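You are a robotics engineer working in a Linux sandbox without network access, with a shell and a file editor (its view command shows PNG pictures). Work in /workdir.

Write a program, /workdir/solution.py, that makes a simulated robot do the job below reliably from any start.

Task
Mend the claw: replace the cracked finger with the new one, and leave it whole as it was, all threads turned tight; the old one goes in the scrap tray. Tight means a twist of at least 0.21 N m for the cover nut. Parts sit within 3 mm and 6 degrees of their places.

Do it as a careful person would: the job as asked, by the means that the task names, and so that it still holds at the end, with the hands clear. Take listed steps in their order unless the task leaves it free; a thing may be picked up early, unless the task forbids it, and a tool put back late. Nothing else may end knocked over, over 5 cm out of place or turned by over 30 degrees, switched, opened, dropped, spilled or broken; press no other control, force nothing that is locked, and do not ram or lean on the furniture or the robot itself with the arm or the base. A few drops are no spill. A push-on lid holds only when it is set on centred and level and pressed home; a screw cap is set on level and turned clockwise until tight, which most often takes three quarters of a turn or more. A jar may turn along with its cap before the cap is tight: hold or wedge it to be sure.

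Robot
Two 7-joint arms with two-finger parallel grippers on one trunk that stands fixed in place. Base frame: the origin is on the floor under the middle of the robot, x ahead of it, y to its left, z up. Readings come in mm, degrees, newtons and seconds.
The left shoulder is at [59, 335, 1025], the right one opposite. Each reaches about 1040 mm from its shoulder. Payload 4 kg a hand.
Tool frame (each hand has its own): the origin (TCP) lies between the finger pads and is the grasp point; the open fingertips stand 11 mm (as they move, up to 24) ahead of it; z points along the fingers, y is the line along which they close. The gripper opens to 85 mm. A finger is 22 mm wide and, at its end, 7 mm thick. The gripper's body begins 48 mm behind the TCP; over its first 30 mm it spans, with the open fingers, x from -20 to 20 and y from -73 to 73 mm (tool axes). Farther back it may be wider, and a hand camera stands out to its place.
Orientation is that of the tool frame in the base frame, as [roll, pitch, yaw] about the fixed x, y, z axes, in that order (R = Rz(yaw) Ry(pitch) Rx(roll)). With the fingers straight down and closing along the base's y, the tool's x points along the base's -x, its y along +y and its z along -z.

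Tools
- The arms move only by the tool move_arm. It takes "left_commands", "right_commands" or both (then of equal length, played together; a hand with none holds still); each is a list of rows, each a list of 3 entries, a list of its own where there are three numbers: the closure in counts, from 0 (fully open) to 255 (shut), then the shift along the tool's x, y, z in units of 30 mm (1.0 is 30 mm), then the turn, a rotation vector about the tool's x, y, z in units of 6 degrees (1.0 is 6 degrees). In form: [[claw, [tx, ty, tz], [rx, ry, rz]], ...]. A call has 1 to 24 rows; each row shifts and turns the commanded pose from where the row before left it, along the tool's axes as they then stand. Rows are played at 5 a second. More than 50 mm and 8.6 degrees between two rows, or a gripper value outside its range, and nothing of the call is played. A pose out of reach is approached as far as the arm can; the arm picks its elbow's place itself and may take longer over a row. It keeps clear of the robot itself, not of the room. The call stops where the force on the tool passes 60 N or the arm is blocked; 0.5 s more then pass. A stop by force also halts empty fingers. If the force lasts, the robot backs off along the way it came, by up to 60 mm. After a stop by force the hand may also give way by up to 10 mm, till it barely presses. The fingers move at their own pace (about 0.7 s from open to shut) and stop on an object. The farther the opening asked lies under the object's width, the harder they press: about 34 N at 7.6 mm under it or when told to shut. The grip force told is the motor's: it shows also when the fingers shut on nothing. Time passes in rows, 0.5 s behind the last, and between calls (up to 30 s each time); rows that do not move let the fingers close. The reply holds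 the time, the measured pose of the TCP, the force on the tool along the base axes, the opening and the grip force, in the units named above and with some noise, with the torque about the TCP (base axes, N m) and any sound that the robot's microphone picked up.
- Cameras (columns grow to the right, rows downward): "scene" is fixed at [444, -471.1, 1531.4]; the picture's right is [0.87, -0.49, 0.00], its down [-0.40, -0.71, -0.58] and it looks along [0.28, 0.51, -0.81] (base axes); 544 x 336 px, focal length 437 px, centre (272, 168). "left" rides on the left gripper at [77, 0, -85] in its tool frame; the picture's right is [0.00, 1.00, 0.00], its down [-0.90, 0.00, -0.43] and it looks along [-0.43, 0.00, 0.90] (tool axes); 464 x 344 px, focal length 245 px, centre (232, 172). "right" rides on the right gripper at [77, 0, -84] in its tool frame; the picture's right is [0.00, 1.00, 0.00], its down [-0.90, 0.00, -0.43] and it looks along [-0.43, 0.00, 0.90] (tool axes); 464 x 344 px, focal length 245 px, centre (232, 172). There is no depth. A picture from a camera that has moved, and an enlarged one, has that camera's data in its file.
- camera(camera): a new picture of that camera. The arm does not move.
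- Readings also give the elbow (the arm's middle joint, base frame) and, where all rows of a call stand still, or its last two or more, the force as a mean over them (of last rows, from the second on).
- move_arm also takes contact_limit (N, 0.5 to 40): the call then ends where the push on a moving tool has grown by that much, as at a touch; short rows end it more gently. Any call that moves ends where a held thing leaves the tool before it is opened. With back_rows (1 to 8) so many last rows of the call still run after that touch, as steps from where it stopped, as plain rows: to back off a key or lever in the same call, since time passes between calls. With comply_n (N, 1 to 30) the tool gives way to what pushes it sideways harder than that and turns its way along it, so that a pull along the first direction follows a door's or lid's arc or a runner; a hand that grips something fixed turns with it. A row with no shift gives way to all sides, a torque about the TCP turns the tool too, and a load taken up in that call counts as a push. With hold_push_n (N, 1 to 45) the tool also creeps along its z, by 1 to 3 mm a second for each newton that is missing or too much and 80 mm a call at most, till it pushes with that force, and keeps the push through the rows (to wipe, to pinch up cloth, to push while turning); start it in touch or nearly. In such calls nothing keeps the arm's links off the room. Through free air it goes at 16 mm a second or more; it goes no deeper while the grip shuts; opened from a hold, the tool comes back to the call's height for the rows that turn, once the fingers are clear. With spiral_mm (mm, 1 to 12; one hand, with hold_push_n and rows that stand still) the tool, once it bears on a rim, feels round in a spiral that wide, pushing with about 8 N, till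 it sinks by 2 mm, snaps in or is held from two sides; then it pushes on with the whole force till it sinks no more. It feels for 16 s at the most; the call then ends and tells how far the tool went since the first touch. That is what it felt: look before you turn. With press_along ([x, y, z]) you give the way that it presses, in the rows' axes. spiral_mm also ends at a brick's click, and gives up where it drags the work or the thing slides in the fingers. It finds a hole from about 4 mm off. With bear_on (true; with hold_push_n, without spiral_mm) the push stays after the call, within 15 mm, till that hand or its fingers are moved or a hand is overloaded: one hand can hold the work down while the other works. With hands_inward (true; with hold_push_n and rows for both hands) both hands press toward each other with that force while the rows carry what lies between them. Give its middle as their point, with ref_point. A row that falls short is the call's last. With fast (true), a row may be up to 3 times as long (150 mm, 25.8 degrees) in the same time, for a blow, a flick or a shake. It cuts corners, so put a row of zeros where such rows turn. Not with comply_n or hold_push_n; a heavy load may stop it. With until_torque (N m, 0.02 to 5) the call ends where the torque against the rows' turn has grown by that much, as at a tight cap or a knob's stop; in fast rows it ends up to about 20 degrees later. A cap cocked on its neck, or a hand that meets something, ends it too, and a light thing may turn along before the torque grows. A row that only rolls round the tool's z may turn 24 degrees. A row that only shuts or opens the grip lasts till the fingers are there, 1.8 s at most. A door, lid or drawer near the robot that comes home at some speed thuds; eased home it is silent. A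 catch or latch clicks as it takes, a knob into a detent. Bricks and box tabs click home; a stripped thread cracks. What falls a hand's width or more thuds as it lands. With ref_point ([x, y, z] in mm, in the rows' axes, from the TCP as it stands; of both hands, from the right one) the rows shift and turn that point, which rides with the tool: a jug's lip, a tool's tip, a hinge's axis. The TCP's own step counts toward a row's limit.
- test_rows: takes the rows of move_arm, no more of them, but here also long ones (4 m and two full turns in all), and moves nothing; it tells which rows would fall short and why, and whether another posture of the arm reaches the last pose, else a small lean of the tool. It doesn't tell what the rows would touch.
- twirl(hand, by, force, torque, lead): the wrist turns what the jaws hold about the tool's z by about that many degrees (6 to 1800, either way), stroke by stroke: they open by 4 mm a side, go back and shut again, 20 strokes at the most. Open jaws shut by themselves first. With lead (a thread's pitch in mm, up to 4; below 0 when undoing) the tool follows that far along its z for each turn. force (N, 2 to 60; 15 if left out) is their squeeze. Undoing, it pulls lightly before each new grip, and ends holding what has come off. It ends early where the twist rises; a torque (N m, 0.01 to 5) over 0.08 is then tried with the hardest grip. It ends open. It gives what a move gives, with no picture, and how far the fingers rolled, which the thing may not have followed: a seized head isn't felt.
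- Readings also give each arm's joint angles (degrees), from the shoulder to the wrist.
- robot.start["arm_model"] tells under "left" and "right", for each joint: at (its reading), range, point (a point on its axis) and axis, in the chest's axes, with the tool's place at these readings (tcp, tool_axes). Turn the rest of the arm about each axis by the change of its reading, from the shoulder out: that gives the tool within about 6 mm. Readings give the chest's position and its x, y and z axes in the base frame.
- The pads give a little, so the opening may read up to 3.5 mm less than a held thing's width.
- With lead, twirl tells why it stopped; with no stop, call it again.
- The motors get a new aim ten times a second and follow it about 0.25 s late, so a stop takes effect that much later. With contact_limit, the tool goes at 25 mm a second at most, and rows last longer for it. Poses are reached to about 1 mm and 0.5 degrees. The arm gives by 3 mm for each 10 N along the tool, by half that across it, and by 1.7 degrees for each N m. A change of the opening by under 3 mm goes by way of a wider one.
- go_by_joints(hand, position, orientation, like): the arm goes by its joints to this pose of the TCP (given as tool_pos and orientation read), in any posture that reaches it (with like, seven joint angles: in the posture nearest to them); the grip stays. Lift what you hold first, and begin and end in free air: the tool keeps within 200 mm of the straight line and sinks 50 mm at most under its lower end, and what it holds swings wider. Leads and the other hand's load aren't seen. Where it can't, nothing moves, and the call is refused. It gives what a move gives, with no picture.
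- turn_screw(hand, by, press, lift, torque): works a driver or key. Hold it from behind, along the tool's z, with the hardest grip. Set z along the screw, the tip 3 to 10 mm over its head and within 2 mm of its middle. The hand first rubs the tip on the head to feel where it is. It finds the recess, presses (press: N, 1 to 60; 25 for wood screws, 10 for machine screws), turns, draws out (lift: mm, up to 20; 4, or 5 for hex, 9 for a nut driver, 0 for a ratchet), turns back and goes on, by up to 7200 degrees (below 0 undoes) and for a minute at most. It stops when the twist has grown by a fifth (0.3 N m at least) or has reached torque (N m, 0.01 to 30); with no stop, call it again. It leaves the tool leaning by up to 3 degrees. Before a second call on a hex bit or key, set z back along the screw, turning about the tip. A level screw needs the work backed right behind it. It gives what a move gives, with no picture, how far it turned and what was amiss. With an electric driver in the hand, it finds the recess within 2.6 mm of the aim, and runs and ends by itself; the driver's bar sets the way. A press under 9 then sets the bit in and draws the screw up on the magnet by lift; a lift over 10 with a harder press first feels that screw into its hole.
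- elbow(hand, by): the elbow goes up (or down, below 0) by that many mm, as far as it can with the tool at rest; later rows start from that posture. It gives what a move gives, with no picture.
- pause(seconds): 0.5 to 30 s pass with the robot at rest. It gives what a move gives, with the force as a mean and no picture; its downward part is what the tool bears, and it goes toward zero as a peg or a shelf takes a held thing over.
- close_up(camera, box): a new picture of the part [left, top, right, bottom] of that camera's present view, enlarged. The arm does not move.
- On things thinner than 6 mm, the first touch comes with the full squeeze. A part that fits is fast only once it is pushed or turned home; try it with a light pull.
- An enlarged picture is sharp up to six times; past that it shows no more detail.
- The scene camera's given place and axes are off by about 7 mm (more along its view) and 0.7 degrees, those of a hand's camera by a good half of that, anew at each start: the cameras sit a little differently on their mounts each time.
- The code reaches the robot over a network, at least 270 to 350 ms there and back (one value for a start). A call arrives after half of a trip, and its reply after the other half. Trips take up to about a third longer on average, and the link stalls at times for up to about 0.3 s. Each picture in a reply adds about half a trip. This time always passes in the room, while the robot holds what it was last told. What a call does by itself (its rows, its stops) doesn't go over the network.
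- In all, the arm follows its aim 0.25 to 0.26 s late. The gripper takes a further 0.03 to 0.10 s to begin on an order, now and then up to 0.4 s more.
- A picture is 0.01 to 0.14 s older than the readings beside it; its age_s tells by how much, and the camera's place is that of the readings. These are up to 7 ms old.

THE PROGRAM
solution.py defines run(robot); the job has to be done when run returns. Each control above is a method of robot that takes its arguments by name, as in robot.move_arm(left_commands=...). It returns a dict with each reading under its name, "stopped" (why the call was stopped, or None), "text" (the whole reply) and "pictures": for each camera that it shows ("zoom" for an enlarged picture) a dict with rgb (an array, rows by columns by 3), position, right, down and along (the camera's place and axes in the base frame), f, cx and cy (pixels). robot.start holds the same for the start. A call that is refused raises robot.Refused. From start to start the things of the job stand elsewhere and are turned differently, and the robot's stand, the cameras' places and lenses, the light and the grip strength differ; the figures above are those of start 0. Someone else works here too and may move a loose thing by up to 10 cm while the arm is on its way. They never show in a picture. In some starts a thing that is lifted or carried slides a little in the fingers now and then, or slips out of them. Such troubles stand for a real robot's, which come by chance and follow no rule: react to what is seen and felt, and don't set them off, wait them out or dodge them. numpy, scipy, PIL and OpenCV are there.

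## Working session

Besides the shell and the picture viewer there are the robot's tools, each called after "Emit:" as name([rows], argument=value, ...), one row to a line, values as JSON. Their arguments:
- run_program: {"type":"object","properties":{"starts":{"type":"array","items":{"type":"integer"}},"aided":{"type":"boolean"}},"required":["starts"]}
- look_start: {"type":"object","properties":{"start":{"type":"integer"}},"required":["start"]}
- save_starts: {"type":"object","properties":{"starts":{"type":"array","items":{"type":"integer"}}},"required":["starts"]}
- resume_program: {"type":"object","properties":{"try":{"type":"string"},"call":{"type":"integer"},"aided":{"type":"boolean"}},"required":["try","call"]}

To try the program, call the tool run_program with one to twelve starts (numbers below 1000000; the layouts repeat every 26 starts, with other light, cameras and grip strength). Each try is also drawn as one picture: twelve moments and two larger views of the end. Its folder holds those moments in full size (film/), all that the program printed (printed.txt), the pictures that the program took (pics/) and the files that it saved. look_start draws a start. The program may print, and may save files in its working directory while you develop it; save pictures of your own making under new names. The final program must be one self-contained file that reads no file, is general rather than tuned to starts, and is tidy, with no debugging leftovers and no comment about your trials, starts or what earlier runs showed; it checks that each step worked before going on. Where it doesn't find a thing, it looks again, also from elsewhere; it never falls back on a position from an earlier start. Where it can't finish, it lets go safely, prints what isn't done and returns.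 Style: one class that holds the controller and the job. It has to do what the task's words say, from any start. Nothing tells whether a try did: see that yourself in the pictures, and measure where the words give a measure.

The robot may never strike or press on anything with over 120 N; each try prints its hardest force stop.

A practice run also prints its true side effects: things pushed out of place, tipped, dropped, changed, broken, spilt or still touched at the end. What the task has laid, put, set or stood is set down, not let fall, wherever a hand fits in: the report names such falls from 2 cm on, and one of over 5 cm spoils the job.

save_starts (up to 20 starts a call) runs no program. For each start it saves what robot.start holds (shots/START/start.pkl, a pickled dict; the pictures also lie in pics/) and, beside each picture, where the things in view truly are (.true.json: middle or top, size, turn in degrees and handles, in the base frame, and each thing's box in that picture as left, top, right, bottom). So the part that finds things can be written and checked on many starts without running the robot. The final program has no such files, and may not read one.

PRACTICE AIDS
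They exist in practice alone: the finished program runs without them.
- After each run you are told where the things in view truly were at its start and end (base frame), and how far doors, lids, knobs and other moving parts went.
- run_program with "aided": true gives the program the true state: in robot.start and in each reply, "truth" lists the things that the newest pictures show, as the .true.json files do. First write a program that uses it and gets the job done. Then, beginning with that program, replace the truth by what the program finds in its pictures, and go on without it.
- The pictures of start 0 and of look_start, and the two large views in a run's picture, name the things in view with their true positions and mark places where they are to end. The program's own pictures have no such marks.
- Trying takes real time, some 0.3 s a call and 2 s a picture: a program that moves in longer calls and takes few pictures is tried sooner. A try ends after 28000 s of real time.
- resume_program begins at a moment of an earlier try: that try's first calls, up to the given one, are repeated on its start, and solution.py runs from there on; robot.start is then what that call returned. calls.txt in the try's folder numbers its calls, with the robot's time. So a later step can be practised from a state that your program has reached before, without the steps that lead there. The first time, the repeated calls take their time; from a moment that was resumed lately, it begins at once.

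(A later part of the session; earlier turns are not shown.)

```bash
cd /workdir && cat src/a_shapes.py src/b_pictures.py
```

```text
"""Mends the robot claw: swaps its cracked finger for the new one.

Lengths are in mm, angles in degrees, poses are 4 x 4 matrices. The claw's frame has its origin
on the table under the middle of the two finger axles; x points away from the fingertips and
the cracked finger is on the +y side. A part's own frame has its origin at its underside.
"""
from collections import namedtuple
from contextlib import contextmanager
from itertools import product
from types import SimpleNamespace

import cv2
import numpy as np
from numpy.linalg import inv, norm
from scipy import ndimage
from scipy.spatial import cKDTree
from scipy.spatial.transform import Rotation

RANDOM = np.random.default_rng(0)


# ---------------------------------------------------------------- poses

def pose_of(x=0.0, y=0.0, z=0.0, rx=0.0, ry=0.0, rz=0.0):
    """The pose with this shift and rotation vector."""
    return poses_of(np.array([[x, y, z, rx, ry, rz]], float))[0]


def poses_of(steps):
    poses = np.tile(np.eye(4), (len(steps), 1, 1))
    poses[:, :3, :3] = Rotation.from_rotvec(steps[:, 3:], degrees=True).as_matrix()
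    poses[:, :3, 3] = steps[:, :3]
    return poses


def step_of(pose):
    return np.r_[pose[:3, 3], Rotation.from_matrix(pose[:3, :3]).as_rotvec(degrees=True)]


def steps_along(poses):
    return np.array([step_of(inv(a) @ b) for a, b in zip(poses, poses[1:])])


def moved(pose, points):
    return np.asarray(points, float) @ pose[:3, :3].T + pose[:3, 3]


def raised(pose, by):
    return pose_of(z=by) @ pose


def at_height(pose, z):
    return raised(pose, z - pose[2, 3])


def turned(pose, rx=0.0, ry=0.0, rz=0.0, about=None):
    """The pose turned about the base axes through a point, by default its own origin."""
    pivot = pose_of(*(pose[:3, 3] if about is None else about))
    return pivot @ pose_of(rx=rx, ry=ry, rz=rz) @ inv(pivot) @ pose


def downward(x, y, z, yaw=0.0):
    """A tool pose with the fingers straight down and the camera on the side given by yaw."""
    return pose_of(x, y, z, rz=yaw) @ np.diag([1.0, -1.0, -1.0, 1.0])


def wrap(angle, period=360.0):
    return (angle + period / 2) % period - period / 2


def bearing(vector):
    return float(np.degrees(np.arctan2(vector[1], vector[0])))


def heading(angle):
    return np.array([np.cos(np.radians(angle)), np.sin(np.radians(angle)), 0.0])


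def yaw_of(tool):
    return bearing((tool[0, 0] - tool[1, 1], tool[1, 0] + tool[0, 1]))


def tilt_of(pose):
    """The angle between a pose's z and the vertical, whichever way up it is."""
    return float(np.degrees(np.arccos(min(1.0, abs(pose[2, 2])))))


def upright(pose):
    return pose_of(*pose[:3, 3], rz=bearing(pose[:3, 0]))


def unit(vectors):
    return vectors / np.maximum(norm(vectors, axis=-1, keepdims=True), 1e-9)


def lattice(ranges, pitch):
    axes = [np.linspace(a, b, int(np.ceil((b - a) / pitch)) + 1) for a, b in ranges]
    return np.stack(np.meshgrid(*axes, indexing="ij"), -1).reshape(-1, len(ranges))


# ---------------------------------------------------------------- shapes

CELL = 0.25


def disc(radius, x=0.0, y=0.0, corners=32):
    angles = np.linspace(0, 2 * np.pi, corners, endpoint=False)
    return np.c_[x + radius * np.cos(angles), y + radius * np.sin(angles)]


def hull(*outlines):
    return cv2.convexHull(np.vstack(outlines).astype(np.float32))[:, 0].astype(float)


def box(x0, x1, y0, y1, radius=0.0):
    return hull(*[disc(radius, x, y, 16) for x in (x0 + radius, x1 - radius)
                  for y in (y0 + radius, y1 - radius)])


def teeth(root, tip, angles):
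    flank = [(root - 1, 1.7), (tip - 3.2, 1.55), (tip, 0.35)]
    tooth = [(x, -y, 0) for x, y in flank] + [(x, y, 0) for x, y in flank[::-1]]
    return [moved(pose_of(rz=angle), tooth)[:, :2] for angle in angles]


def layer(low, high, outlines, holes=(), colour=""):
    """A slab between two heights: the union of the outlines, less the holes."""
    corner = np.vstack(outlines).min(0) - 1
    size = np.vstack(outlines).max(0) + 1 - corner
    filled = np.zeros(np.ceil(size[::-1] / CELL).astype(int) + 1, np.uint8)
    for loops, value in ((outlines, 1), (holes, 0)):
        for loop in loops:
            cv2.fillPoly(filled, [np.round((loop - corner) / CELL).astype(np.int32)], value)
    return SimpleNamespace(low=np.r_[corner, low], high=np.r_[corner + size, high],
                           filled=filled, outlines=outlines, holes=holes, colour=colour)


def inside(slab, points):
    cells = np.round((points[..., :2] - slab.low[:2]) / CELL).astype(int)
    cells = np.clip(cells, 0, np.array(slab.filled.shape[::-1]) - 1)
    return slab.filled[cells[..., 1], cells[..., 0]] > 0


def bulk_of(slab):
    points = lattice(np.c_[slab.low, slab.high], 1.4)
    return points[inside(slab, points)]


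def loop_edges(slab, loop, is_hole, spacing):
    """Samples on a loop's rims and upright edges: point, direction, the two faces' normals."""
    if (cv2.contourArea(loop.astype(np.float32), True) < 0) != is_hole:
        loop = loop[::-1]
    loop = np.c_[loop, np.zeros(len(loop))]
    sides = np.roll(loop, -1, 0) - loop
    ends = np.r_[0, np.cumsum(norm(sides, axis=1))]
    up, ways = np.array([0.0, 0.0, 1.0]), unit(sides)
    normals = np.cross(ways, up)
    for along in np.arange(spacing / 2, ends[-1], spacing):
        i = np.searchsorted(ends, along) - 1
        point = loop[i] + ways[i] * (along - ends[i])
        if not inside(slab, point + 0.6 * normals[i]):
            yield point + up * slab.high[2], ways[i], normals[i], up
            yield point + up * slab.low[2], ways[i], normals[i], -up
    for i, point in enumerate(loop):
        if not is_hole and len(loop) > 8 and not inside(slab, point + 0.6 * normals[i]):
            for z in np.arange(slab.low[2] + spacing / 2, slab.high[2], spacing):
                yield point + up * z, up, normals[i], normals[i - 1]


def solid(*layers, spacing=2.0):
    """A body made of layers, with samples along all its edges and throughout its bulk.
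    The first layer is its core, by whose colour it is looked for."""
    edges = [("" if is_hole else slab.colour, edge) for slab in layers
             for loops, is_hole in ((slab.outlines, False), (slab.holes, True))
             for loop in loops for edge in loop_edges(slab, loop, is_hole, spacing)]
    samples = np.array([edge for _, edge in edges])
    beside = samples[:, 0] + 0.6 * samples[:, 2] - 0.1 * samples[:, 3]
    bare = ~np.any([inside(slab, beside) & (slab.low[2] < beside[:, 2]) & (beside[:, 2] < slab.high[2])
                    for slab in layers], 0)
    points, ways, first, second = samples[bare].transpose(1, 0, 2)
    middle = (points.min(0) + points.max(0)) / 2
    return SimpleNamespace(layers=layers, points=points, ways=ways, first=first, second=second,
                           sharp=(first * second).sum(1) < 0.5, middle=middle,
                           colours=np.array([colour for colour, _ in edges])[bare],
                           colour=layers[0].colour or "grey", core=RANDOM.choice(bulk_of(layers[0]), 40),
                           bulk=np.vstack([bulk_of(slab) for slab in layers]),
                           along=np.eye(3)[np.ptp(points, axis=0)[:2].argmax()],
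                           arms=norm(np.cross((points - middle)[:, None], np.eye(3)), axis=2).max(0),
                           radius=norm(points - middle, axis=1).max())


def lowest(body, pose):
    return moved(pose, body.points)[:, 2].min()


def hidden(body, points, eye):
    """Which of the points the body hides from the eye, all in the body's frame."""
    rays = unit(eye - points)
    rays[np.abs(rays) < 1e-6] = 1e-6
    blocked = np.zeros(len(points), bool)
    for slab in body.layers:
        a, b = (slab.low - points) / rays, (slab.high - points) / rays
        enter, leave = np.maximum(np.minimum(a, b).max(1), 2.5), np.maximum(a, b).min(1)
        crossing = np.flatnonzero(enter < leave)
        depths = np.linspace(enter[crossing], leave[crossing], 12)[..., None]
        blocked[crossing] |= inside(slab, points[crossing] + depths * rays[crossing]).sum(0) > 1
    return blocked


ARM = np.vstack([[(0.0, 5.9), (-50.6, 14.0), (-75.8, 6.85)], disc(5.85, -100, 1, 16)[4:13],
                 [(-74.2, -4.85), (-49.8, 2.0), (0.0, -5.9)]])
MIRROR = np.array([1, -1])
AXLES, STUDS, STOPS = ((0, 20), (0, -20)), ((26, 56), (26, -56)), ((-32.5, 41), (-32.5, -41))
PLATE_Z, COLLAR_Z, COVER_Z, NUT_Z, TOP_Z = 24.0, 40.0, 56.0, 61.0, 77.0
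AXLE_TOP, STUD_TOP, THREAD_LENGTH, THREAD_PITCH = 59.7, 75.5, 7.7, 1.25
TRAY_FLOOR = 4.0


def finger_body(colour, tooth_angles, arm):
    return solid(layer(0, 16, [disc(16.7), arm], [disc(4.6)], colour),
                 layer(2, 14, teeth(16.7, 22.5, tooth_angles), colour=colour))


def nut_layers(x, y, z):
    return (layer(z + 6, z + 16, [disc(13.7, x, y)], [disc(4.2, x, y)], "black"),
            layer(z, z + 6, [disc(8, x, y)], [disc(4.2, x, y)], "black"))


def cover_layers(z):
    outline = hull(*[disc(12, *at) for at in AXLES + STUDS])
    return (layer(z, z + 5, [outline], [disc(4.8, *at) for at in AXLES + STUDS]),
            layer(z + 5, z + 20.5, [box(16.2, 27.8, -15.5, 15.5, 2)], colour="black"))


NUT = solid(*nut_layers(0, 0, 0), spacing=1.5)
COLLAR = solid(layer(0, 16, [disc(9)], [disc(5.0)], "brass"), spacing=1.2)
COVER = solid(*cover_layers(0))
NEW_FINGER = finger_body("orange", np.arange(-135, 46, 22.5), ARM)
OLD_FINGER = finger_body("grey", np.arange(-135, 46, 22.5), ARM)
BLUE_FINGER = finger_body("blue", np.arange(33.75, 147, 22.5), ARM * MIRROR)
TRAY = solid(layer(0, 25, [box(-120, 120, -55, 55, 8)], [box(-116, 116, -51, 51, 5)], "red"), spacing=5)
PLATE = layer(PLATE_Z - 5, PLATE_Z, [box(-43, 57, -69, 69, 9.5)])
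FRAME = solid(
    PLATE,
    layer(PLATE_Z, 34, [disc(2.5, *at) for at in STOPS]),
    layer(PLATE_Z, COLLAR_Z, [disc(17, 35, 20)]),
    layer(PLATE_Z, AXLE_TOP, [disc(4, *at) for at in AXLES]),
    layer(PLATE_Z, COVER_Z, [disc(7, *at) for at in STUDS]),
    layer(COVER_Z, STUD_TOP, [disc(4, *at) for at in STUDS]))
WHOLE_CLAW = solid(
    layer(PLATE_Z, COLLAR_Z, [ARM * MIRROR + AXLES[1]], colour="blue"),
    layer(PLATE_Z, COLLAR_Z, [ARM + AXLES[0]]),
    PLATE, *cover_layers(COVER_Z), *[nut_layers(*at, NUT_Z)[0] for at in STUDS])


# ---------------------------------------------------------------- the gripper

def tip_depth(width):
    """How far the fingertips stand ahead of the TCP at this opening."""
    return float(np.interp(width, [0, 18, 28, 35, 45, 65, 85],
                           [24.3, 24.5, 23.9, 23.2, 21.6, 18.0, 11.3]))


def counts(width):
    return int(np.clip(round((85.3 - width) / 0.335), 0, 255))


def jaw_boxes(width):
    """The gripper's fingers as boxes (x, y and z ranges) in the tool frame."""
    y, tip = width / 2, tip_depth(width)
    half = [((-11, 11), (y, y + 7), (tip - 38, tip)),
            ((-9, 9), (y + 5, y + 13), (tip - 38, tip - 10)),
            ((-17, 17), (y + 1, y + 16), (tip - 55, tip - 38)),
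            ((-20, 20), (0.6 * y + 1, y + 32), (tip - 70, tip - 52)),
            ((-20, 20), (0.3 * y, 0.4 * y + 57), (-78, tip - 70))]
    return half + [(xs, (-ys[1], -ys[0]), zs) for xs, ys, zs in half]


def gripper_cloud(width):
    """Points that fill the gripper, its camera and the wrist, in the tool frame."""
    body = [((-40, 40), (-45, 45), (-300, -78)), ((40, 105), (-25, 25), (-120, -70))]
    return np.vstack([lattice(ranges, 4 if i % 5 < 2 else 9) for i, ranges in enumerate(jaw_boxes(width))]
                     + [lattice(ranges, 20) for ranges in body])


# ---------------------------------------------------------------- pictures

def ramp(values, start, end):
    return np.clip((values - start) / (end - start), 0, 1)


def colour_map(view, colour):
    """How well each pixel fits a named colour, from 0 to 1."""
    rgb = (view.rgb + 2) / view.tint
    r, g, b = np.moveaxis(rgb, -1, 0)
    top = rgb.max(-1)
    strength = 1 - rgb.min(-1) / top
    hue = np.degrees(np.arctan2(np.sqrt(3) * (g - b), 2 * r - g - b))
    if colour == "black":
        limit = 0.25 + 0.3 * ramp(b / r, 0.85, 1.1)
        return ramp(top / view.light - limit, 0.07, -0.07) * ramp(b / r, 1.9, 1.6) * ramp(r / g, 1.9, 1.5)
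    if colour == "grey":
        return ramp(b / r, 1.05, 1.15) * ramp(b / r, 1.6, 1.4) * ramp(top / view.light, 0.45, 0.6)
    middle, width = {"red": (-3, 10), "orange": (19, 10), "brass": (44, 13), "blue": (-138, 22)}[colour]
    return ramp(np.abs(hue - middle), width + 3, width - 3) * ramp(strength, 0.35, 0.5) * ramp(top, 15, 30)


def colour_gradient(rgb):
    """The gradient, relative to the local brightness, of the channel that changes most."""
    gx, gy = (cv2.Sobel(rgb, cv2.CV_32F, *order) / 8 for order in ((1, 0), (0, 1)))
    best = np.argmax(gx * gx + gy * gy, -1)[..., None]
    light = cv2.blur(rgb.max(-1), (7, 7)) + 50
    return [np.take_along_axis(g, best, -1)[..., 0] / light for g in (gx, gy)]


def sample(image, pixels):
    flat = pixels.reshape(-1, pixels.shape[-2], 2).astype(np.float32)
    values = cv2.remap(image, flat, None, cv2.INTER_LINEAR)
    return values.reshape(pixels.shape[:-1] + image.shape[2:])


def eye_of(view):
    return view.camera @ view.mount.error


def pixels_of(view, points):
    """Where points given in the camera's own frame appear."""
    return points[..., :2] / np.maximum(points[..., 2:], 1.0) * view.f + view.centre


def project(view, points):
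    return pixels_of(view, moved(inv(eye_of(view)), points))


def on_plane(view, pixels, z):
    """Where the pixels' rays reach the height z."""
    eye = eye_of(view)
    rays = (pixels - view.centre) / view.f @ eye[:3, :2].T + eye[:3, 2]
    return eye[:3, 3] + rays * ((z - eye[2, 3]) / np.minimum(rays[..., 2], -0.05))[..., None]


def make_view(picture, mount, tool=None, width=0.0):
    """A picture with its camera's data and a mask of what the gripper's fingers leave free."""
    camera = np.eye(4)
    camera[:3] = np.array([picture[key] for key in ("right", "down", "along", "position")]).T
    rgb = cv2.GaussianBlur(np.asarray(picture["rgb"], np.float32), (0, 0), 0.8)
    view = SimpleNamespace(rgb=rgb, camera=camera, mount=mount, f=picture["f"], tool=tool, maps={},
                           centre=np.array([picture["cx"], picture["cy"]]) - 0.5,
                           clear=np.ones(rgb.shape[:2], np.float32))
    for ranges in jaw_boxes(width) if tool is not None else ():
        outline = hull(project(view, moved(tool, lattice(ranges, 200))))
        cv2.fillConvexPoly(view.clear, np.round(outline).astype(np.int32), 0)
    view.clear = cv2.erode(view.clear, np.ones((5, 5)), borderValue=0, borderType=cv2.BORDER_CONSTANT)
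    shown = rgb[view.clear > 0] if view.clear.any() else rgb[0]
    view.light = max(np.percentile(shown.max(1), 60), 60)
    if mount.tint is None:
        plain = np.median(shown[shown.min(1) >= np.median(shown.min(1))], 0)
        mount.tint = plain / plain.max()
    view.tint = mount.tint
    return view


def response_map(view, colour, blur):
    """Blurred edge directions (as doubled angles), or the slope of a colour's blurred patch."""
    key = (colour, blur)
    if key in view.maps:
        return view.maps[key]
    if blur:
        field = cv2.GaussianBlur(response_map(view, colour, 0), (0, 0), blur) * (2.5 * blur)
    elif colour:
        field = -np.dstack(np.gradient(colour_map(view, colour))[::-1])
    else:
        gx, gy = colour_gradient(view.rgb)
        thin = cv2.Canny(np.int16(gx * 4000), np.int16(gy * 4000), 20, 40, L2gradient=True) > 0
        shading = np.hypot(*colour_gradient(cv2.GaussianBlur(view.rgb, (0, 0), 3)))
        weight, angle = thin * ramp(np.hypot(gx, gy) - shading, 0.002, 0.015), 2 * np.arctan2(gy, gx)
        field = np.dstack([weight * np.cos(angle), weight * np.sin(angle)])
    view.maps[key] = field.astype(np.float32)
    return view.maps[key]


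def edges_in_view(view, body, poses, chosen):
    """For each pose: the chosen samples' pixels, outward normals, and which show or outline it."""
    relative = inv(eye_of(view)) @ poses
    spin = relative[:, :3, :3].transpose(0, 2, 1)
    points = body.points[chosen] @ spin + relative[:, None, :3, 3]
    first, second = body.first[chosen] @ spin, body.second[chosen] @ spin
    faces = [(normal * points).sum(-1) < 0 for normal in (first, second)]
    across = np.cross(points, body.ways[chosen] @ spin)
    normals = unit(across[..., :2]) * np.sign((across * (first + second)).sum(-1))[..., None]
    outline = faces[0] ^ faces[1]
    return pixels_of(view, points), normals, outline | (faces[0] & body.sharp[chosen]), outline


def uncovered(view, body, pose, others=()):
    """The samples that neither the body itself nor one of the others (body, pose) hides."""
    points = body.points + 0.3 * (body.first + body.second)
    free = np.ones(len(points), bool)
    for other, place in ((body, pose), *others):
        back = inv(place)
        free[free] = ~hidden(other, moved(back @ pose, points[free]), (back @ eye_of(view))[:3, 3])
    return np.flatnonzero(free)


def scale_at(view, point):
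    """Pixels to a millimetre at this point."""
    return view.f / max(moved(inv(eye_of(view)), point)[2], 40.0)


def rate(views, body, poses, blur, others=None):
    """How well the pictures bear out each pose, from about 0 to 1; blur is the slack in mm."""
    sums = np.zeros((2, 3, len(poses)))
    for view in views:
        if others is None:
            chosen = np.unique(np.random.default_rng(0).integers(len(body.points), size=260))
        else:
            chosen = uncovered(view, body, poses[0], others)
        if len(chosen) == 0:
            continue
        pixels, normals, shown, outline = edges_in_view(view, body, poses, chosen)
        spread = blur * scale_at(view, moved(poses[0], body.middle))
        spread = 1.5 ** round(np.log(np.clip(spread, 1.0, 25.0)) / np.log(1.5))
        clear = sample(view.clear, pixels)
        nx, ny = normals[..., 0], normals[..., 1]
        field = sample(response_map(view, "", spread), pixels)
        lines = field[..., 0] * (nx * nx - ny * ny) + field[..., 1] * 2 * nx * ny
        patches, colours = np.zeros_like(lines), body.colours[chosen]
        for colour in set(colours) - {""}:
            own = colours == colour
            slope = sample(response_map(view, colour, spread), pixels[:, own])
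            patches[:, own] = (slope * normals[:, own]).sum(-1)
        for k, (values, weight) in enumerate(((lines, shown), (patches, outline & (colours != "")))):
            sums[k] += [(np.clip(values, -0.3, 1) * weight * clear).sum(1),
                        (weight * clear).sum(1), weight.sum(1)]
    scores = sums[:, 0] / (np.maximum(sums[:, 1], 0.6 * sums[:, 2]) + 1)
    return scores.mean(0) if (body.colours != "").any() else scores[0]


def edge_targets(view, body, pose, slack, others):
    """Pairs each visible sample with the picture's nearest clear edge along its normal."""
    chosen = uncovered(view, body, pose, others)
    pixels, normals, shown, _ = (a[0] for a in edges_in_view(view, body, pose[None], chosen))
    keep = shown & (sample(view.clear, pixels) > 0.99) if len(chosen) else shown
    if keep.sum() < 5:
        return None
    pixels, normals = pixels[keep], normals[keep]
    scale = scale_at(view, moved(pose, body.middle))
    spread = max(slack * scale, 1.0)
    offsets = np.arange(-np.ceil(2.5 * spread), np.ceil(2.5 * spread) + 0.1, 0.5)
    if "gradient" not in view.maps:
        view.maps["gradient"] = np.dstack(colour_gradient(view.rgb)) * view.clear[..., None]
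    slopes = sample(view.maps["gradient"], pixels[:, None] + normals[:, None] * offsets[:, None])
    along = np.abs((slopes * normals[:, None]).sum(-1))
    peaks = (along >= np.roll(along, 1, 1)) & (along > np.roll(along, -1, 1))
    peaks[:, [0, -1]] = False
    merit = (peaks * np.sqrt(ramp(along, 0.004, 0.06)) * (along > 0.85 * norm(slopes, axis=-1))
             * np.exp(-0.5 * (offsets / spread) ** 2))
    rows, best = np.arange(len(pixels)), np.clip(merit.argmax(1), 1, len(offsets) - 2)
    before, at, after = (along[rows, best + k] for k in (-1, 0, 1))
    shift = offsets[best] + np.clip(0.25 * (after - before) / (2 * at - before - after + 1e-9), -0.5, 0.5)
    return SimpleNamespace(view=view, chosen=chosen[keep], normals=normals, scale=scale,
                           pixels=pixels + normals * shift[:, None],
                           weight=np.sqrt(merit[rows, best]) / max(scale, 1.5))


def refine(views, body, pose, freedom, others=(), slacks=(1.5, 1.0, 0.7, 0.5, 0.4), mount=None):
    """Draws the pose onto the pictures' edges. freedom gives the leeway of its six coordinates
    in its own axes. With a mount, the error of that camera's place is solved for as well."""
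    leeway = np.r_[freedom, (5, 5, 5, 0.6, 0.6, 0.6) if mount else np.zeros(6)]
    free = np.flatnonzero(leeway)
    state = np.r_[np.zeros(6), step_of(mount.error) if mount else np.zeros(6)]

    def adopt(values):
        if mount:
            mount.error = pose_of(*values[6:])
        return pose @ pose_of(*values[:6])

    def misfit(values):
        trial = adopt(values)
        gaps = [((project(t.view, moved(trial, body.points[t.chosen])) - t.pixels)
                 * t.normals).sum(1) * t.weight for t in targets]
        return np.concatenate(gaps + [values[free] / leeway[free]])

    for slack in np.repeat(slacks, 2):
        targets = [edge_targets(view, body, adopt(state), slack, others) for view in views]
        targets = [target for target in targets if target]
        now = misfit(state)
        slopes = np.array([misfit(state + 0.01 * np.eye(12)[i]) - now for i in free]).T / 0.01
        state[free] -= np.linalg.lstsq(slopes, now, rcond=None)[0]
    return adopt(state)


def colour_share(views, body, poses):
    """For each pose, how much of the body's core shows the body's colour."""
    sums = np.zeros((len(poses), 2))
    for view in views:
        if body.colour not in view.maps:
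            view.maps[body.colour] = np.dstack([colour_map(view, body.colour) * view.clear, view.clear])
        points = body.core @ poses[:, :3, :3].transpose(0, 2, 1) + poses[:, None, :3, 3]
        sums += sample(view.maps[body.colour], project(view, points)).sum(1)
    return sums[:, 0] / np.maximum(sums[:, 1], 0.6 * len(views) * len(body.core))


def search(views, body, seeds, freedom, spread, others=(), breadth=40, by_colour=False):
    """The pose that fits best within about spread mm of one of the seeds, and its rating."""
    def judge(poses, blur, others=None):
        share = np.minimum(colour_share(views, body, poses) + 0.3, 1) if by_colour else 1
        return rate(views, body, poses, blur, others) * share

    centre = pose_of(*body.middle)
    reach = np.r_[1, 1, 1, np.minimum(80 / body.arms, 4.0)]
    poses, blur = np.array(seeds), float(spread)
    poses = poses[np.argsort(-judge(poses, blur))[:breadth]]
    while blur > 0.7:
        brood = max(40, 500 // len(poses))
        steps = RANDOM.normal(size=(len(poses), brood, 6)) * np.minimum(reach * blur, freedom)
        steps[:, 0] = 0
        trials = np.repeat(poses, brood, 0) @ centre @ poses_of(steps.reshape(-1, 6)) @ inv(centre)
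        scores = judge(trials, 0.7 * blur).reshape(len(poses), brood)
        poses = trials.reshape(-1, brood, 4, 4)[np.arange(len(poses)), scores.argmax(1)]
        poses = poses[np.argsort(-scores.max(1))[:max(3, int(0.65 * len(poses)))]]
        blur *= 0.75
    finals = [refine(views, body, pose, freedom, others) for pose in (seeds[0], *poses[:2 + breadth // 25])]
    scores = [judge(pose[None], 0.7, others)[0] for pose in finals]
    return finals[int(np.argmax(scores))], max(scores)


def patches_of(view, colour, least=6):
    """The middles and areas, in pixels, of a colour's patches, largest first."""
    mask = np.uint8(colour_map(view, colour) * view.clear > 0.5)
    _, _, stats, middles = cv2.connectedComponentsWithStats(mask)
    found = [(middle, area) for middle, area in zip(middles[1:], stats[1:, 4]) if area >= least]
    return sorted(found, key=lambda patch: -patch[1])


def without(view, things, colour):
    """A copy of the view in which the edges of the things (body, pose) do not count, and those
    things that have the given colour do not count at all, unless it is the grey of bare metal."""
    clear, edges = view.clear.copy(), response_map(view, "", 0).copy()
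    for body, pose in things:
        pixels, _, shown, _ = edges_in_view(view, body, pose[None], uncovered(view, body, pose))
        for pixel in np.round(pixels[shown]).astype(int).tolist():
            cv2.circle(edges, pixel, round(0.6 + scale_at(view, pose[:3, 3])), (0, 0), -1)
        if body.colour == colour != "grey":
            outline = hull(project(view, moved(pose, body.points)))
            cv2.fillConvexPoly(clear, np.round(outline).astype(np.int32), 0)
    return SimpleNamespace(**{**vars(view), "clear": clear, "maps": {("", 0): edges}})


def seeds_in(view, body, attitude, table, sway, count=60000):
    """Random poses in which the body covers a patch of its colour, lying on the table in this
    attitude. With a sway, half of them are propped up and tilted by about so many degrees."""
    mask = cv2.morphologyEx(np.uint8(colour_map(view, body.colour) * view.clear > 0.4),
                            cv2.MORPH_OPEN, np.ones((3, 3)))
    if not mask.any():
        return np.zeros((0, 4, 4))
    _, labels, stats, _ = cv2.connectedComponentsWithStats(mask)
    chances = 1 / (stats[labels[mask > 0], 4] + body.radius ** 2)
    pixels = RANDOM.choice(np.argwhere(mask)[:, ::-1], count, p=chances / chances.sum())
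    propped = RANDOM.random(count) < (0.5 if sway else 0)
    spins = np.c_[np.zeros((count, 5)), RANDOM.uniform(0, 360, count)]
    tilts = RANDOM.normal(size=(count, 6)) * np.outer(propped, (0, 0, 0, sway, sway, 0))
    anchors = RANDOM.choice(body.core, count)
    heights = (moved(attitude, anchors)[:, 2] - lowest(body, attitude)
               + table + propped * RANDOM.uniform(0, TOP_Z, count))
    poses = poses_of(spins) @ poses_of(tilts) @ attitude
    poses[:, :3, 3] = on_plane(view, pixels, heights) - (poses[:, :3, :3] * anchors[:, None]).sum(2)
    return poses


# ---------------------------------------------------------------- the table, in the claw's frame

MAP_PITCH = 2.0
MAP = lattice(((-360, 440), (-560, 560), (0, 0)), MAP_PITCH).reshape(401, 561, 3)
WORKSPACE = (np.abs(MAP - (35, -30, 0)) < (190, 470, 1)).all(-1)


def map_round(point, radius):
    return norm(MAP[..., :2] - point[:2], axis=-1) < radius


def cells_of(points):
    cells = np.round((points[..., :2] - MAP[0, 0, :2]) / MAP_PITCH).astype(int)
    return tuple(np.moveaxis(np.clip(cells, 0, np.array(MAP.shape[:2]) - 1), -1, 0))


def widened(grid, margin):
    size = 2 * round(margin / MAP_PITCH) + 1
    return cv2.dilate(np.float32(grid), cv2.getStructuringElement(cv2.MORPH_ELLIPSE, (size, size)))


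def relief(things):
    """How high the things (body, pose) stand over each cell of the map."""
    heights = np.zeros(MAP.shape[:2])
    for body, pose in things:
        points = moved(pose, body.bulk)
        np.maximum.at(heights, cells_of(points), points[:, 2])
    return heights


def bare_table(views, claw):
    """The cells that some view shows as plain table top, in one piece with that round the claw."""
    ring = np.abs(norm(MAP, axis=-1) - 125) < 35
    plain = np.zeros_like(ring)
    for view in views:
        pixels = project(view, moved(claw, MAP))
        shown = sample(view.clear, pixels) > 0.99
        tones = np.log(sample(view.rgb, pixels) + 5)
        tones -= np.median(tones[shown & ring] if (shown & ring).sum() > 3000 else tones[shown], 0)
        rough = cv2.dilate(np.hypot(*colour_gradient(view.rgb)), np.ones((3, 3)))
        plain |= (shown & (np.ptp(tones, axis=-1) < 0.1 + 0.3 * np.maximum(-tones[..., 1], 0))
                  & (np.abs(tones[..., 1]) < 0.45) & (sample(rough, pixels) < 0.025))
    labels = ndimage.label(ndimage.binary_opening(plain, iterations=3))[0]
    return np.isin(labels, labels[ring]) & (labels > 0)
```

```bash
cd /workdir && sed -n 1,470p src/c_job.py
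```

```text
# ---------------------------------------------------------------- the job

TABLE_HEIGHTS = np.arange(640, 861, 30.0)
CRUISE = TOP_Z + 10
LEANS = (-25, 55)
STROKE = 315.0
WRIST_ROOM = (140, 360)
TIGHT = 0.33
TOUCH = 4.0
RISE = STROKE / 360 * THREAD_PITCH
FLIP = pose_of(z=16, rx=180)

# Where the jaws can take a part: a point, the line along which they close, and the thickness
# there. The first of each list is the grip for fitting the part.
Pinch = namedtuple("Pinch", "point axis width")
FINGER_PINCHES = [Pinch((-50, 6.9, 8), heading(93), 14), Pinch((-50, 6.9, 8), (0, 0, 1), 16),
                  Pinch((-29, 4.6, 8), heading(81), 12), Pinch((-29, 4.6, 8), (0, 0, 1), 16),
                  Pinch((-86, 0.5, 8), heading(90), 13), Pinch((-86, 1, 8), (0, 0, 1), 16)]
COVER_PINCHES = [Pinch((22, 0, 13), (1, 0, 0), 12), Pinch((13, 0, 2.5), (1, 0, 0), 49),
                 Pinch((22, 0, 10.3), (0, 0, 1), 20.5)]


def make_part(name, body, seat, post, pinches, tilts, ends=(), mounted=True):
    """A loose part. post is the height of the post that it goes over, tilts are those at which
    it can come to rest, and at one of the ends a second hand can take it."""
    return SimpleNamespace(name=name, body=body, seat=pose_of(*seat), entry=post - seat[2],
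                           pinches=pinches, handle=pinches[0].point, ends=ends, owner=None,
                           attitudes=[pose_of(0, 0, 0, *tilt * body.along) for tilt in tilts],
                           round=body is NUT or body is COLLAR,
                           pose=pose_of(*seat) if mounted else None, sure=mounted)


class ClawMender:
    """Drives the robot and does the job. A step that goes wrong raises RuntimeError."""

    def __init__(self, robot):
        self.robot, self.readings = robot, robot.start
        self.mounts = {name: self.describe_camera(name) for name in ("scene", "left", "right")}
        self.hands = [self.describe_hand(name) for name in ("left", "right")]
        self.hand = self.hands[0]
        self.held = self.hold = self.pinch = self.bare = None
        self.tried_grips = []
        self.nuts = [make_part("nut", NUT, (*at, NUT_Z), STUD_TOP, [Pinch((0, 0, 9), (0, 1, 0), 27)],
                               (0, 50, 90, 180)) for at in STUDS]
        self.cover = make_part("cover", COVER, (0, 0, COVER_Z), STUD_TOP, COVER_PINCHES,
                               (0, 90, 123, 180, 208), [(24, 54, 2.5), (24, -54, 2.5)])
        self.collar = make_part("collar", COLLAR, (*AXLES[0], COLLAR_Z), AXLE_TOP,
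                                [Pinch((0, 0, 9), (1, 0, 0), 18)], (0, 90))
        finger = (*AXLES[0], PLATE_Z), AXLE_TOP, FINGER_PINCHES, (0, 90, 180, 270), [(-91, 1, 8)]
        self.old = make_part("cracked finger", OLD_FINGER, *finger)
        self.new = make_part("new finger", NEW_FINGER, *finger, mounted=False)
        self.blue = make_part("blue finger", BLUE_FINGER, (*AXLES[1], PLATE_Z), AXLE_TOP,
                              [Pinch((-50, -6.9, 8), heading(87), 14)], ())
        self.tray = SimpleNamespace(name="tray", body=TRAY, attitudes=[], round=False, pose=None, sure=False)
        self.things = [*self.nuts, self.cover, self.collar, self.old, self.new, self.blue, self.tray]

    # ------------------------------------------------------------ the robot

    def describe_camera(self, name):
        mount = SimpleNamespace(error=np.eye(4), tint=None)
        view = make_view(self.readings["pictures"][name], mount)
        mount.place = view.camera if name == "scene" else inv(self.tool(name)) @ view.camera
        mount.f, mount.centre, mount.size = view.f, view.centre, np.array(view.rgb.shape[1::-1])
        return mount

    def describe_hand(self, name):
        model = self.readings["arm_model"][name]
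        points = np.array([*model["point"][1::2], model["tcp"]]) @ np.array(self.readings["chest axes"])
        upper, fore, wrist = norm(np.diff(points, axis=0), axis=1)
        shoulder, tool = points[0] + self.readings["chest position"], self.tool(name)
        outward = bearing(tool[:3, 3] - shoulder)
        home = downward(*(shoulder + 350 * heading(outward) + (0, 0, 30)), outward)
        return SimpleNamespace(name=name, shoulder=shoulder, span=upper + fore - 6, wrist=wrist,
                               sense=np.sign(np.dot(model["axis"][-1], model["tool_axes"][2])),
                               home=home, aim=tool, closure=0, claw=None)

    def call(self, control, **arguments):
        reply = getattr(self.robot, control)(**arguments)
        if "left_tool_pos" in reply:
            self.readings = reply
        return reply

    def read(self, reading, name=None):
        return np.array(self.readings[f"{name or self.hand.name}_{reading}"], float)

    def tool(self, name=None):
        pose = pose_of(*self.read("tool_pos", name))
        pose[:3, :3] = Rotation.from_euler("xyz", self.read("orientation", name), degrees=True).as_matrix()
        return pose

    def azimuth(self, point):
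        return bearing(point - self.hand.shoulder)

    def wrist_turn(self, tool):
        """About how far the wrist is turned from the middle of its range."""
        return wrap(yaw_of(tool) - self.azimuth(tool[:3, 3]))

    def spare_reach(self, tool, hand=None):
        hand = hand or self.hand
        return hand.span - norm(moved(tool, (0, 0, -hand.wrist)) - hand.shoulder)

    def within_reach(self, tool, about):
        """The tool pose, leaning outward about a point as far as the arm's length demands."""
        lean = heading(self.azimuth(about) - 90)
        for _ in range(45):
            if self.spare_reach(tool) < 0:
                tool = turned(tool, *lean, about=about)
        return tool

    def path(self, start, end, pace=40.0, turn=8.0):
        """Poses from start to end that keep the wrist within its range."""
        ends = []
        for pose in (start, end):
            yaw = self.azimuth(pose[:3, 3]) + self.wrist_turn(pose)
            ends.append(np.r_[pose[:3, 3], step_of(pose @ inv(downward(0, 0, 0, yaw)))[3:], yaw])
        change = ends[1] - ends[0]
        count = np.ceil(max(norm(change[:3]) / pace, (norm(change[3:6]) + abs(change[6])) / turn, 1))
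        return [pose_of(*at[:6]) @ downward(0, 0, 0, at[6]) for at in np.linspace(*ends, int(count) + 1)]

    def rows(self, steps):
        return {f"{self.hand.name}_commands": [
            [self.hand.closure, (step[:3] / 30).tolist(), (step[3:] / 6).tolist()] for step in steps]}

    def play(self, steps, **options):
        """Moves the working hand by these steps. Tells whether it was stopped on the way."""
        hand, stopped = self.hand, None
        for batch in np.array_split(np.array(steps, float), np.ceil(len(steps) / 24)):
            stopped = self.call("move_arm", **self.rows(batch), **options)["stopped"]
            for step in batch:
                hand.aim = hand.aim @ pose_of(*step)
            if stopped:
                break
        error = step_of(inv(hand.aim) @ self.tool())
        hand.aim = hand.aim @ pose_of(*error * np.where(np.abs(error) > 2, 1, 0.35))
        if "hold_push_n" in options or stopped and "contact_limit" not in options:
            hand.aim = self.tool()
        part = self.held
        if part:
            part.pose = inv(hand.claw) @ self.tool() @ self.hold
            if "left the tool" in (stopped or "") or self.read("gripper_width") < self.pinch.width - 7:
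                self.held, part.sure = None, False
                raise RuntimeError(f"the {part.name} slipped out of the fingers")
        if stopped and (not options or "blocked" in stopped or "passed its limit" in stopped):
            raise RuntimeError(f"a move was {stopped}")
        return bool(stopped)

    def move(self, target, pace=40.0, **options):
        return self.play(steps_along(self.path(self.hand.aim, target, pace)), **options)

    def feel_to(self, target, pace=5.0, limit=TOUCH):
        """Moves until a touch. Tells how far short of the target's height the tool ended."""
        self.move(target, pace, contact_limit=limit)
        return abs(self.tool()[2, 3] - target[2, 3])

    def roll(self, angle, lead=0.0, **options):
        count = int(abs(angle) / 23) + 1
        return self.play([(0, 0, lead * angle / 360 / count, 0, 0, angle / count)] * count, **options)

    def jaws(self, width):
        self.hand.closure = counts(width)
        self.play([np.zeros(6)])

    def let_go(self):
        self.held = None
        self.jaws(self.read("gripper_width") + 11)

    def cruising(self, tool):
        """The tool pose, raised until the fingers and their load pass over the claw."""
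        points = np.vstack([gripper_cloud(self.read("gripper_width")), [(0, 0, tip_depth(0))]])
        if self.held:
            points = np.vstack([points, moved(self.hold, self.held.body.points)])
        return raised(tool, max(0, self.hand.claw[2, 3] + CRUISE - moved(tool, points)[:, 2].min()))

    def rise(self):
        target = self.cruising(self.hand.aim)
        if target[2, 3] > self.hand.aim[2, 3] + 3:
            self.move(target, 25)

    def travel(self, target, width=85):
        """Goes over everything on the table to the target, or to cruising height above it.
        On the way the hand is as upright as its reach allows."""
        self.rise()
        if not self.held:
            self.hand.closure = counts(width)
        stops = [self.hand.aim, self.cruising(target)]
        if max(map(tilt_of, stops)) > 8:
            stops[1:1] = [self.within_reach(downward(*at[:3, 3], yaw_of(at)), at[:3, 3]) for at in stops]
        poses = [self.cruising(pose) for start, end in zip(stops, stops[1:])
                 for pose in self.path(start, end, 25 if self.held else 40)[1:]]
        self.play(steps_along([self.hand.aim] + poses))
        self.check_arrival(stops[-1])

    def check_arrival(self, target):
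        miss = step_of(inv(target) @ self.tool())
        if norm(miss[:3]) > 12 or norm(miss[3:]) > 5:
            raise RuntimeError("the arm did not get where it was sent")

    def use(self, hand):
        if hand is not self.hand and not self.held:
            self.go_home()
            self.hand = hand

    @contextmanager
    def working_with(self, helper):
        """Lets the other hand work for a moment, while this one keeps its place and its load."""
        hand, held = self.hand, self.held
        self.hand, self.held = helper, None
        try:
            yield
        finally:
            self.hand, self.held = hand, held

    def go_home(self):
        hand = self.hand
        if hand.claw is not None:
            self.rise()
        self.move(turned(hand.home, rz=np.clip(self.wrist_turn(hand.aim), -90, 90)))

    def nearest_hand(self, point):
        """The hand that best reaches a point given in the claw's frame."""
        ready = [hand for hand in self.hands if hand.claw is not None]
        return min(ready, key=lambda hand: norm(moved(hand.claw, point) - hand.shoulder))

    def hand_for(self, point, favourite):
        """The favourite hand if it can work upright over the point, or else the nearest one."""
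        above = downward(*moved(favourite.claw, (*point[:2], CRUISE + 30)))
        return favourite if self.spare_reach(above, favourite) > 0 else self.nearest_hand(point)

    # ------------------------------------------------------------ looking

    def look(self, point=None, radius=0.0, camera=None):
        """A view from the working hand or a named camera; with a point, a close-up round it."""
        camera = camera or self.hand.name
        mount = self.mounts[camera]
        gripper = () if camera == "scene" else (self.tool(camera), self.read("gripper_width", camera))
        if point is None:
            return make_view(self.call("camera", camera=camera)["pictures"][camera], mount, *gripper)
        place = moved(inv((gripper[0] if gripper else np.eye(4)) @ mount.place @ mount.error), point)
        half = mount.size * np.clip(radius * mount.f / max(place[2], 1) / mount.size[1], 0.07, 0.5)
        middle = np.clip(pixels_of(mount, place), half, mount.size - half)
        frame = np.round(np.r_[middle - half, middle + half]).astype(int).tolist()
        return make_view(self.call("close_up", camera=camera, box=frame)["pictures"]["zoom"], mount, *gripper)

    def hover(self, point, height, yaw):
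        """Brings the hand over a point, so that its camera sees it."""
        yaw = self.azimuth(point) + np.clip(wrap(yaw - self.azimuth(point)), -150, 150)
        self.travel(self.within_reach(self.cruising(raised(downward(*point, yaw), height)), point))

    def sight_claw(self, camera):
        """The claw's rough pose, if this camera shows it."""
        wide = self.look(camera=camera)
        level = TABLE_HEIGHTS.mean()
        sized = [(abs(np.log(area / 1800 / scale_at(wide, on_plane(wide, pixel, level)) ** 2)), pixel)
                 for pixel, area in patches_of(wide, "blue")]
        for _, pixel in sorted((patch for patch in sized if patch[0] < 1.6), key=lambda patch: patch[0])[:3]:
            point = on_plane(wide, pixel, level)
            view = self.look(point, 150, camera)
            seeds = [pose_of(*on_plane(wide, pixel, z + 35), rz=yaw) @ pose_of(55, 24, -35)
                     for z in TABLE_HEIGHTS for yaw in range(0, 360, 8)]
            pose, score = search([view], WHOLE_CLAW, seeds, (30, 30, 30, 0, 0, 20), 12)
            if score > 0.3:
                return pose
        return None

    def find_claw(self):
        """Looks with the fixed camera first, then with each hand in several directions."""
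        claw = self.sight_claw("scene")
        for swing, self.hand in product((0, -35, 35), self.hands):
            if claw is None:
                self.move(turned(self.hand.home, rz=swing) @ pose_of(40, 0, -20, ry=45))
                claw = self.sight_claw(self.hand.name)
                self.go_home()
        if claw is None:
            raise RuntimeError("the claw was not found")
        return claw

    def height_at(self, point):
        """How high the claw is at a point of its own frame, felt with the shut fingers."""
        place = moved(self.hand.claw, point)
        touch = raised(downward(*place, self.azimuth(place)), tip_depth(0))
        touch = turned(touch, rz=np.clip(self.wrist_turn(self.hand.aim), -120, 120))
        self.travel(raised(touch, 15), 0)
        if not self.move(raised(touch, -15), 4, contact_limit=TOUCH):
            raise RuntimeError("the fingers did not meet the claw")
        height = self.tool()[2, 3] - tip_depth(0) - self.hand.claw[2, 3]
        self.rise()
        return height

    def measure_claw(self):
        """Fixes the claw's pose as the working hand finds it, and the error of that hand's camera,
        from views from several sides and one touch. Notes where the table is bare."""
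        hand, views, wides = self.hand, [], []
        mount = self.mounts[hand.name]
        mount.tint = None
        yaw = bearing(hand.claw[:3, 0])
        for turn in (90, -90):
            self.hover(moved(hand.claw, (-20, 0, 0)), 240, yaw + turn)
            wides.append(self.look())
            views.append(self.look(moved(hand.claw, WHOLE_CLAW.middle), 120))
        rough = [search([view], WHOLE_CLAW, [hand.claw], (30, 30, 30, 0, 0, 10), 16)[0] for view in views]
        hand.claw = rough[0] @ pose_of(*step_of(inv(rough[0]) @ rough[1]) / 2)
        offsets = [view.camera[:3, :3].T @ (hand.claw - pose)[:3, 3] for view, pose in zip(views, rough)]
        mount.error = pose_of(*np.mean(offsets, 0)) @ mount.error
        hand.claw = refine(views, WHOLE_CLAW, hand.claw, (20, 20, 20, 0, 0, 10), (), (3, 2, 1.5, 1, 0.7), mount)
        stud = min(STUDS, key=lambda at: norm(moved(hand.claw, (*at, 0)) - hand.shoulder))
        hand.claw = raised(hand.claw, self.height_at((*stud, TOP_Z)) - TOP_Z)
        for x, y, turn in ((-10, -20, -90), (-45, 0, 0), (-10, 20, 90)):
            self.hover(moved(hand.claw, (x, y, 0)), 140, yaw + turn)
            views.append(self.look(moved(hand.claw, WHOLE_CLAW.middle), 85))
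        hand.claw = refine(views, WHOLE_CLAW, hand.claw, (20, 20, 0, 0, 0, 10), (),
                           (3, 2, 1.5, 1, 0.7, 0.5, 0.4), mount)
        if min(rate([view], WHOLE_CLAW, hand.claw[None], 0.7, ())[0] for view in views) < 0.3:
            raise RuntimeError("the views of the claw do not agree")
        self.bare = bare_table(wides, hand.claw) | (False if self.bare is None else self.bare)

    def others(self, thing, frame=np.eye(4)):
        """Every other known thing as (body, pose), in the claw's frame or carried into another."""
        fixed = [(FRAME, frame), (COLLAR, frame @ pose_of(*AXLES[1], COLLAR_Z))]
        return fixed + [(other.body, frame @ other.pose) for other in self.things
                        if other is not thing and other.pose is not None]

    def confirm(self, thing):
        """Checks in a close-up that the thing is about where it is taken to be, and refines that."""
        claw = self.hand.claw
        pose = claw @ thing.pose
        view = self.look(moved(pose, thing.body.middle), thing.body.radius + 15)
        shifts = [(0, 0)] if self.held else product((0, -7, 7), repeat=2)
        found, score = search([view], thing.body, [pose_of(*shift) @ pose for shift in shifts],
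                              (3, 3, 0, 0, 0, 0 if thing.round else 3), 3, self.others(thing, claw))
        thing.sure = score > (0.3 if self.held else 0.33) + 0.01 * norm((found - pose)[:3, 3])
        if thing.sure:
            thing.pose = inv(claw) @ found
        return thing.sure

    def best_fit(self, thing, views, wanted):
        """The thing's likeliest pose in the views, and its rating. It is sought where wanted
        marks the map, no higher up than something known could bear it, and for choice flat."""
        body, claw = thing.body, self.hand.claw
        others, spin = self.others(thing, claw), 0 if thing.round else 15
        views = [without(view, others, body.colour) for view in views]
        support = widened(relief(self.others(thing)), body.radius / 2 + 5)
        best = None, 0.0
        for attitude, sway in [(np.eye(4), 0)] + [(attitude, 15) for attitude in thing.attitudes]:
            seeds = seeds_in(views[0], body, attitude, claw[2, 3], sway)
            spots = (inv(claw) @ seeds @ np.r_[body.middle, 1])[:, :3]
            seeds = seeds[wanted[cells_of(spots)] & (spots[:, 2] < support[cells_of(spots)] + 25)][:30000]
            if len(seeds):
                shares = colour_share(views, body, seeds)
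                pose, score = search(views, body, seeds[shares >= 0.6 * shares.max()][:5000],
                                     (15, 15, sway, sway, sway, spin), 2 + body.radius / 25, others, 70, True)
                score *= ramp(lowest(body, inv(claw) @ pose), -30, -3) if sway else 1.12
                if score > best[1]:
                    best = inv(claw) @ (pose @ FLIP if body is COLLAR and pose[2, 2] < 0 else pose), score
        return best

    def examine(self, thing, spot):
        """Finds out from two sides how the thing lies, if it is about at this spot."""
        self.use(self.nearest_hand(spot))
        point, radius, views = moved(self.hand.claw, spot), thing.body.radius, []
        side = np.copysign(50, self.wrist_turn(self.hand.aim))
        for turn in (side, -side):
            self.hover(point, 100 + radius, self.azimuth(point) + turn)
            views.append(self.look(point, radius + 35))
        pose, score = self.best_fit(thing, views, WORKSPACE & map_round(spot, radius + 30))
        likely = not thing.round and thing.pose is not None and norm(thing.pose[:2, 3] - spot[:2]) < 180
        thing.sure = score > (0.33 if likely else 0.45)
        if thing.sure:
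            thing.pose = pose
        return thing.sure

    def hunt(self, thing):
        """Looks for a thing, first where it was last and then all round the claw."""
        stations = [(0, 0), (0, 200), (0, -200), (-100, 80), (80, -80), (0, 330), (-60, -380)]
        if thing.pose is not None:
            stations = [moved(thing.pose, thing.body.middle)[:2]] * 2 + stations
        untried = WORKSPACE.copy()
        for i, (x, y) in enumerate(stations):
            self.use(self.nearest_hand((x, y, 0)) if norm((x, y)) > 100 else self.hand)
            point = moved(self.hand.claw, (x, y, 0))
            side = np.copysign(90, self.wrist_turn(self.hand.aim))
            self.hover(point, 230, self.azimuth(point) + (-side if i else side))
            pose, score = self.best_fit(thing, [self.look()], untried & map_round((x, y), 260))
            if score > 0.2:
                spot = moved(pose, thing.body.middle)
                if self.examine(thing, spot):
                    return
                untried &= ~map_round(spot, 30)
        raise RuntimeError(f"the {thing.name} was not found")

    # ------------------------------------------------------------ planning

    @staticmethod
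    def on_post(part):
        offset = inv(part.seat) @ part.pose
        return norm(offset[:2, 3]) < 3.5 and offset[2, 2] > 0.96 and -4 < offset[2, 3] < part.entry - 2

    def in_tray(self, part):
        points = moved(inv(self.tray.pose) @ part.pose, part.body.points)
        return bool((np.abs(points) < (118, 53, 30)).all())

    @staticmethod
    def release_lean(part, hold):
        """The tool's lean that levels a long part or sets a round one most nearly upright,
        and the tilt that remains."""
        up = hold[:3, 2] if part.round else np.cross(hold[:3, :3] @ part.body.along, (0, 1, 0))
        middle = np.mean(LEANS)
        needed = wrap(bearing((-up[2], up[0])) - middle, 360 if part.body is NUT else 180) + middle
        lean = np.clip(needed, *LEANS)
        return lean, abs(needed - lean)

    def can_reach(self, tool):
        if abs(self.wrist_turn(tool)) > 158 or self.spare_reach(self.cruising(tool)) < -3:
            return False
        if tilt_of(tool) < 1:
            return True
        wrist = moved(tool, (0, 0, -self.hand.wrist))
        if norm((wrist - self.hand.shoulder)[:2]) < 300 or (moved(inv(self.hand.claw), wrist)[:2] > WRIST_ROOM).any():
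            return False
        steps = steps_along(self.path(self.hand.aim, tool, 150, 30))
        return "would fall short" not in self.call("test_rows", **self.rows(steps))["text"]

    def fitting_grip(self, part, pose):
        """The tool pose that holds a part as it is fitted."""
        point, axis, width = part.pinches[0]
        yaw = bearing((self.hand.claw if part.round else pose)[:3, :3] @ axis)
        grips = [raised(downward(*moved(pose, point), yaw + turn), tip_depth(width) - 5) for turn in (90, -90)]
        return min(grips, key=lambda tool: abs(self.wrist_turn(tool)))

    @staticmethod
    def squaring(part, hold, pinch):
        """The turn, in the tool's axes, that the shutting jaws give a part."""
        axis = hold[1, :3] * (1, 1, 0) if part.round else np.array(pinch.axis)
        axis = unit(hold[:3, :3] @ axis)
        turn = np.cross(axis * np.sign(axis[1]), (0, 1, 0))
        return unit(turn) * np.degrees(np.arcsin(min(norm(turn), 1)))

    def possible_grips(self, part):
        """Tool poses that would take the part as it lies, each with its pinch and its drawback."""
        pose = self.hand.claw @ part.pose
        if not part.round:
            axes = [(pinch, pose[:3, :3] @ pinch.axis) for pinch in part.pinches]
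            ways = [(pinch, bearing(axis) + turn) for pinch, axis in axes for turn in (90, -90)
                    if abs(axis[2]) < 0.8]
        elif tilt_of(pose) < 20:
            ways = [(part.pinches[0], yaw) for yaw in range(0, 360, 15)]
        else:
            ways = [(part.pinches[0], bearing(pose[:3, 2]) + turn) for turn in (0, 180, 15, -15, 165, -165)]
        for (pinch, yaw), pitch, roll in product(ways, (0, -12, -25, 12, 25, 40, 55), (0, 12, -12, 24, -24)):
            tool = downward(*moved(pose, pinch.point), yaw) @ pose_of(ry=pitch) @ pose_of(rx=roll)
            hold = inv(tool) @ pose
            askew = np.sin(np.radians(norm(self.squaring(part, hold, pinch))))
            cost = (0.3 * abs(pitch) + 0.3 * abs(roll) + 60 * askew + self.release_lean(part, hold)[1]
                    + 0.02 * abs(self.wrist_turn(tool)) + norm(np.subtract(pinch.point, part.handle))
                    + 25 * (len(part.ends) == 1 and hold[0, 0] < 0))
            for depth in (5, 2, -1):
                reach_in = depth + askew * pinch.width / 2 - tip_depth(pinch.width)
                yield tool @ pose_of(z=reach_in), pinch, cost + 0.5 * (5 - depth) ** 2

    def choose_grip(self, part):
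        """The best tool pose and pinch for taking the part, clear of everything around it."""
        claw = self.hand.claw
        if self.on_post(part):
            return self.fitting_grip(part, claw @ part.pose), part.pinches[0]
        matter = cKDTree(np.vstack([moved(pose, body.bulk[::3]) for body, pose in self.others(None)]))
        strange = ~self.bare & (relief(self.others(None)) == 0)
        clouds = {pinch.width: gripper_cloud(pinch.width + 12) for pinch in part.pinches}
        best, least = None, np.inf
        for tool, pinch, cost in sorted(self.possible_grips(part), key=lambda grip: grip[2]):
            if cost > least:
                break
```

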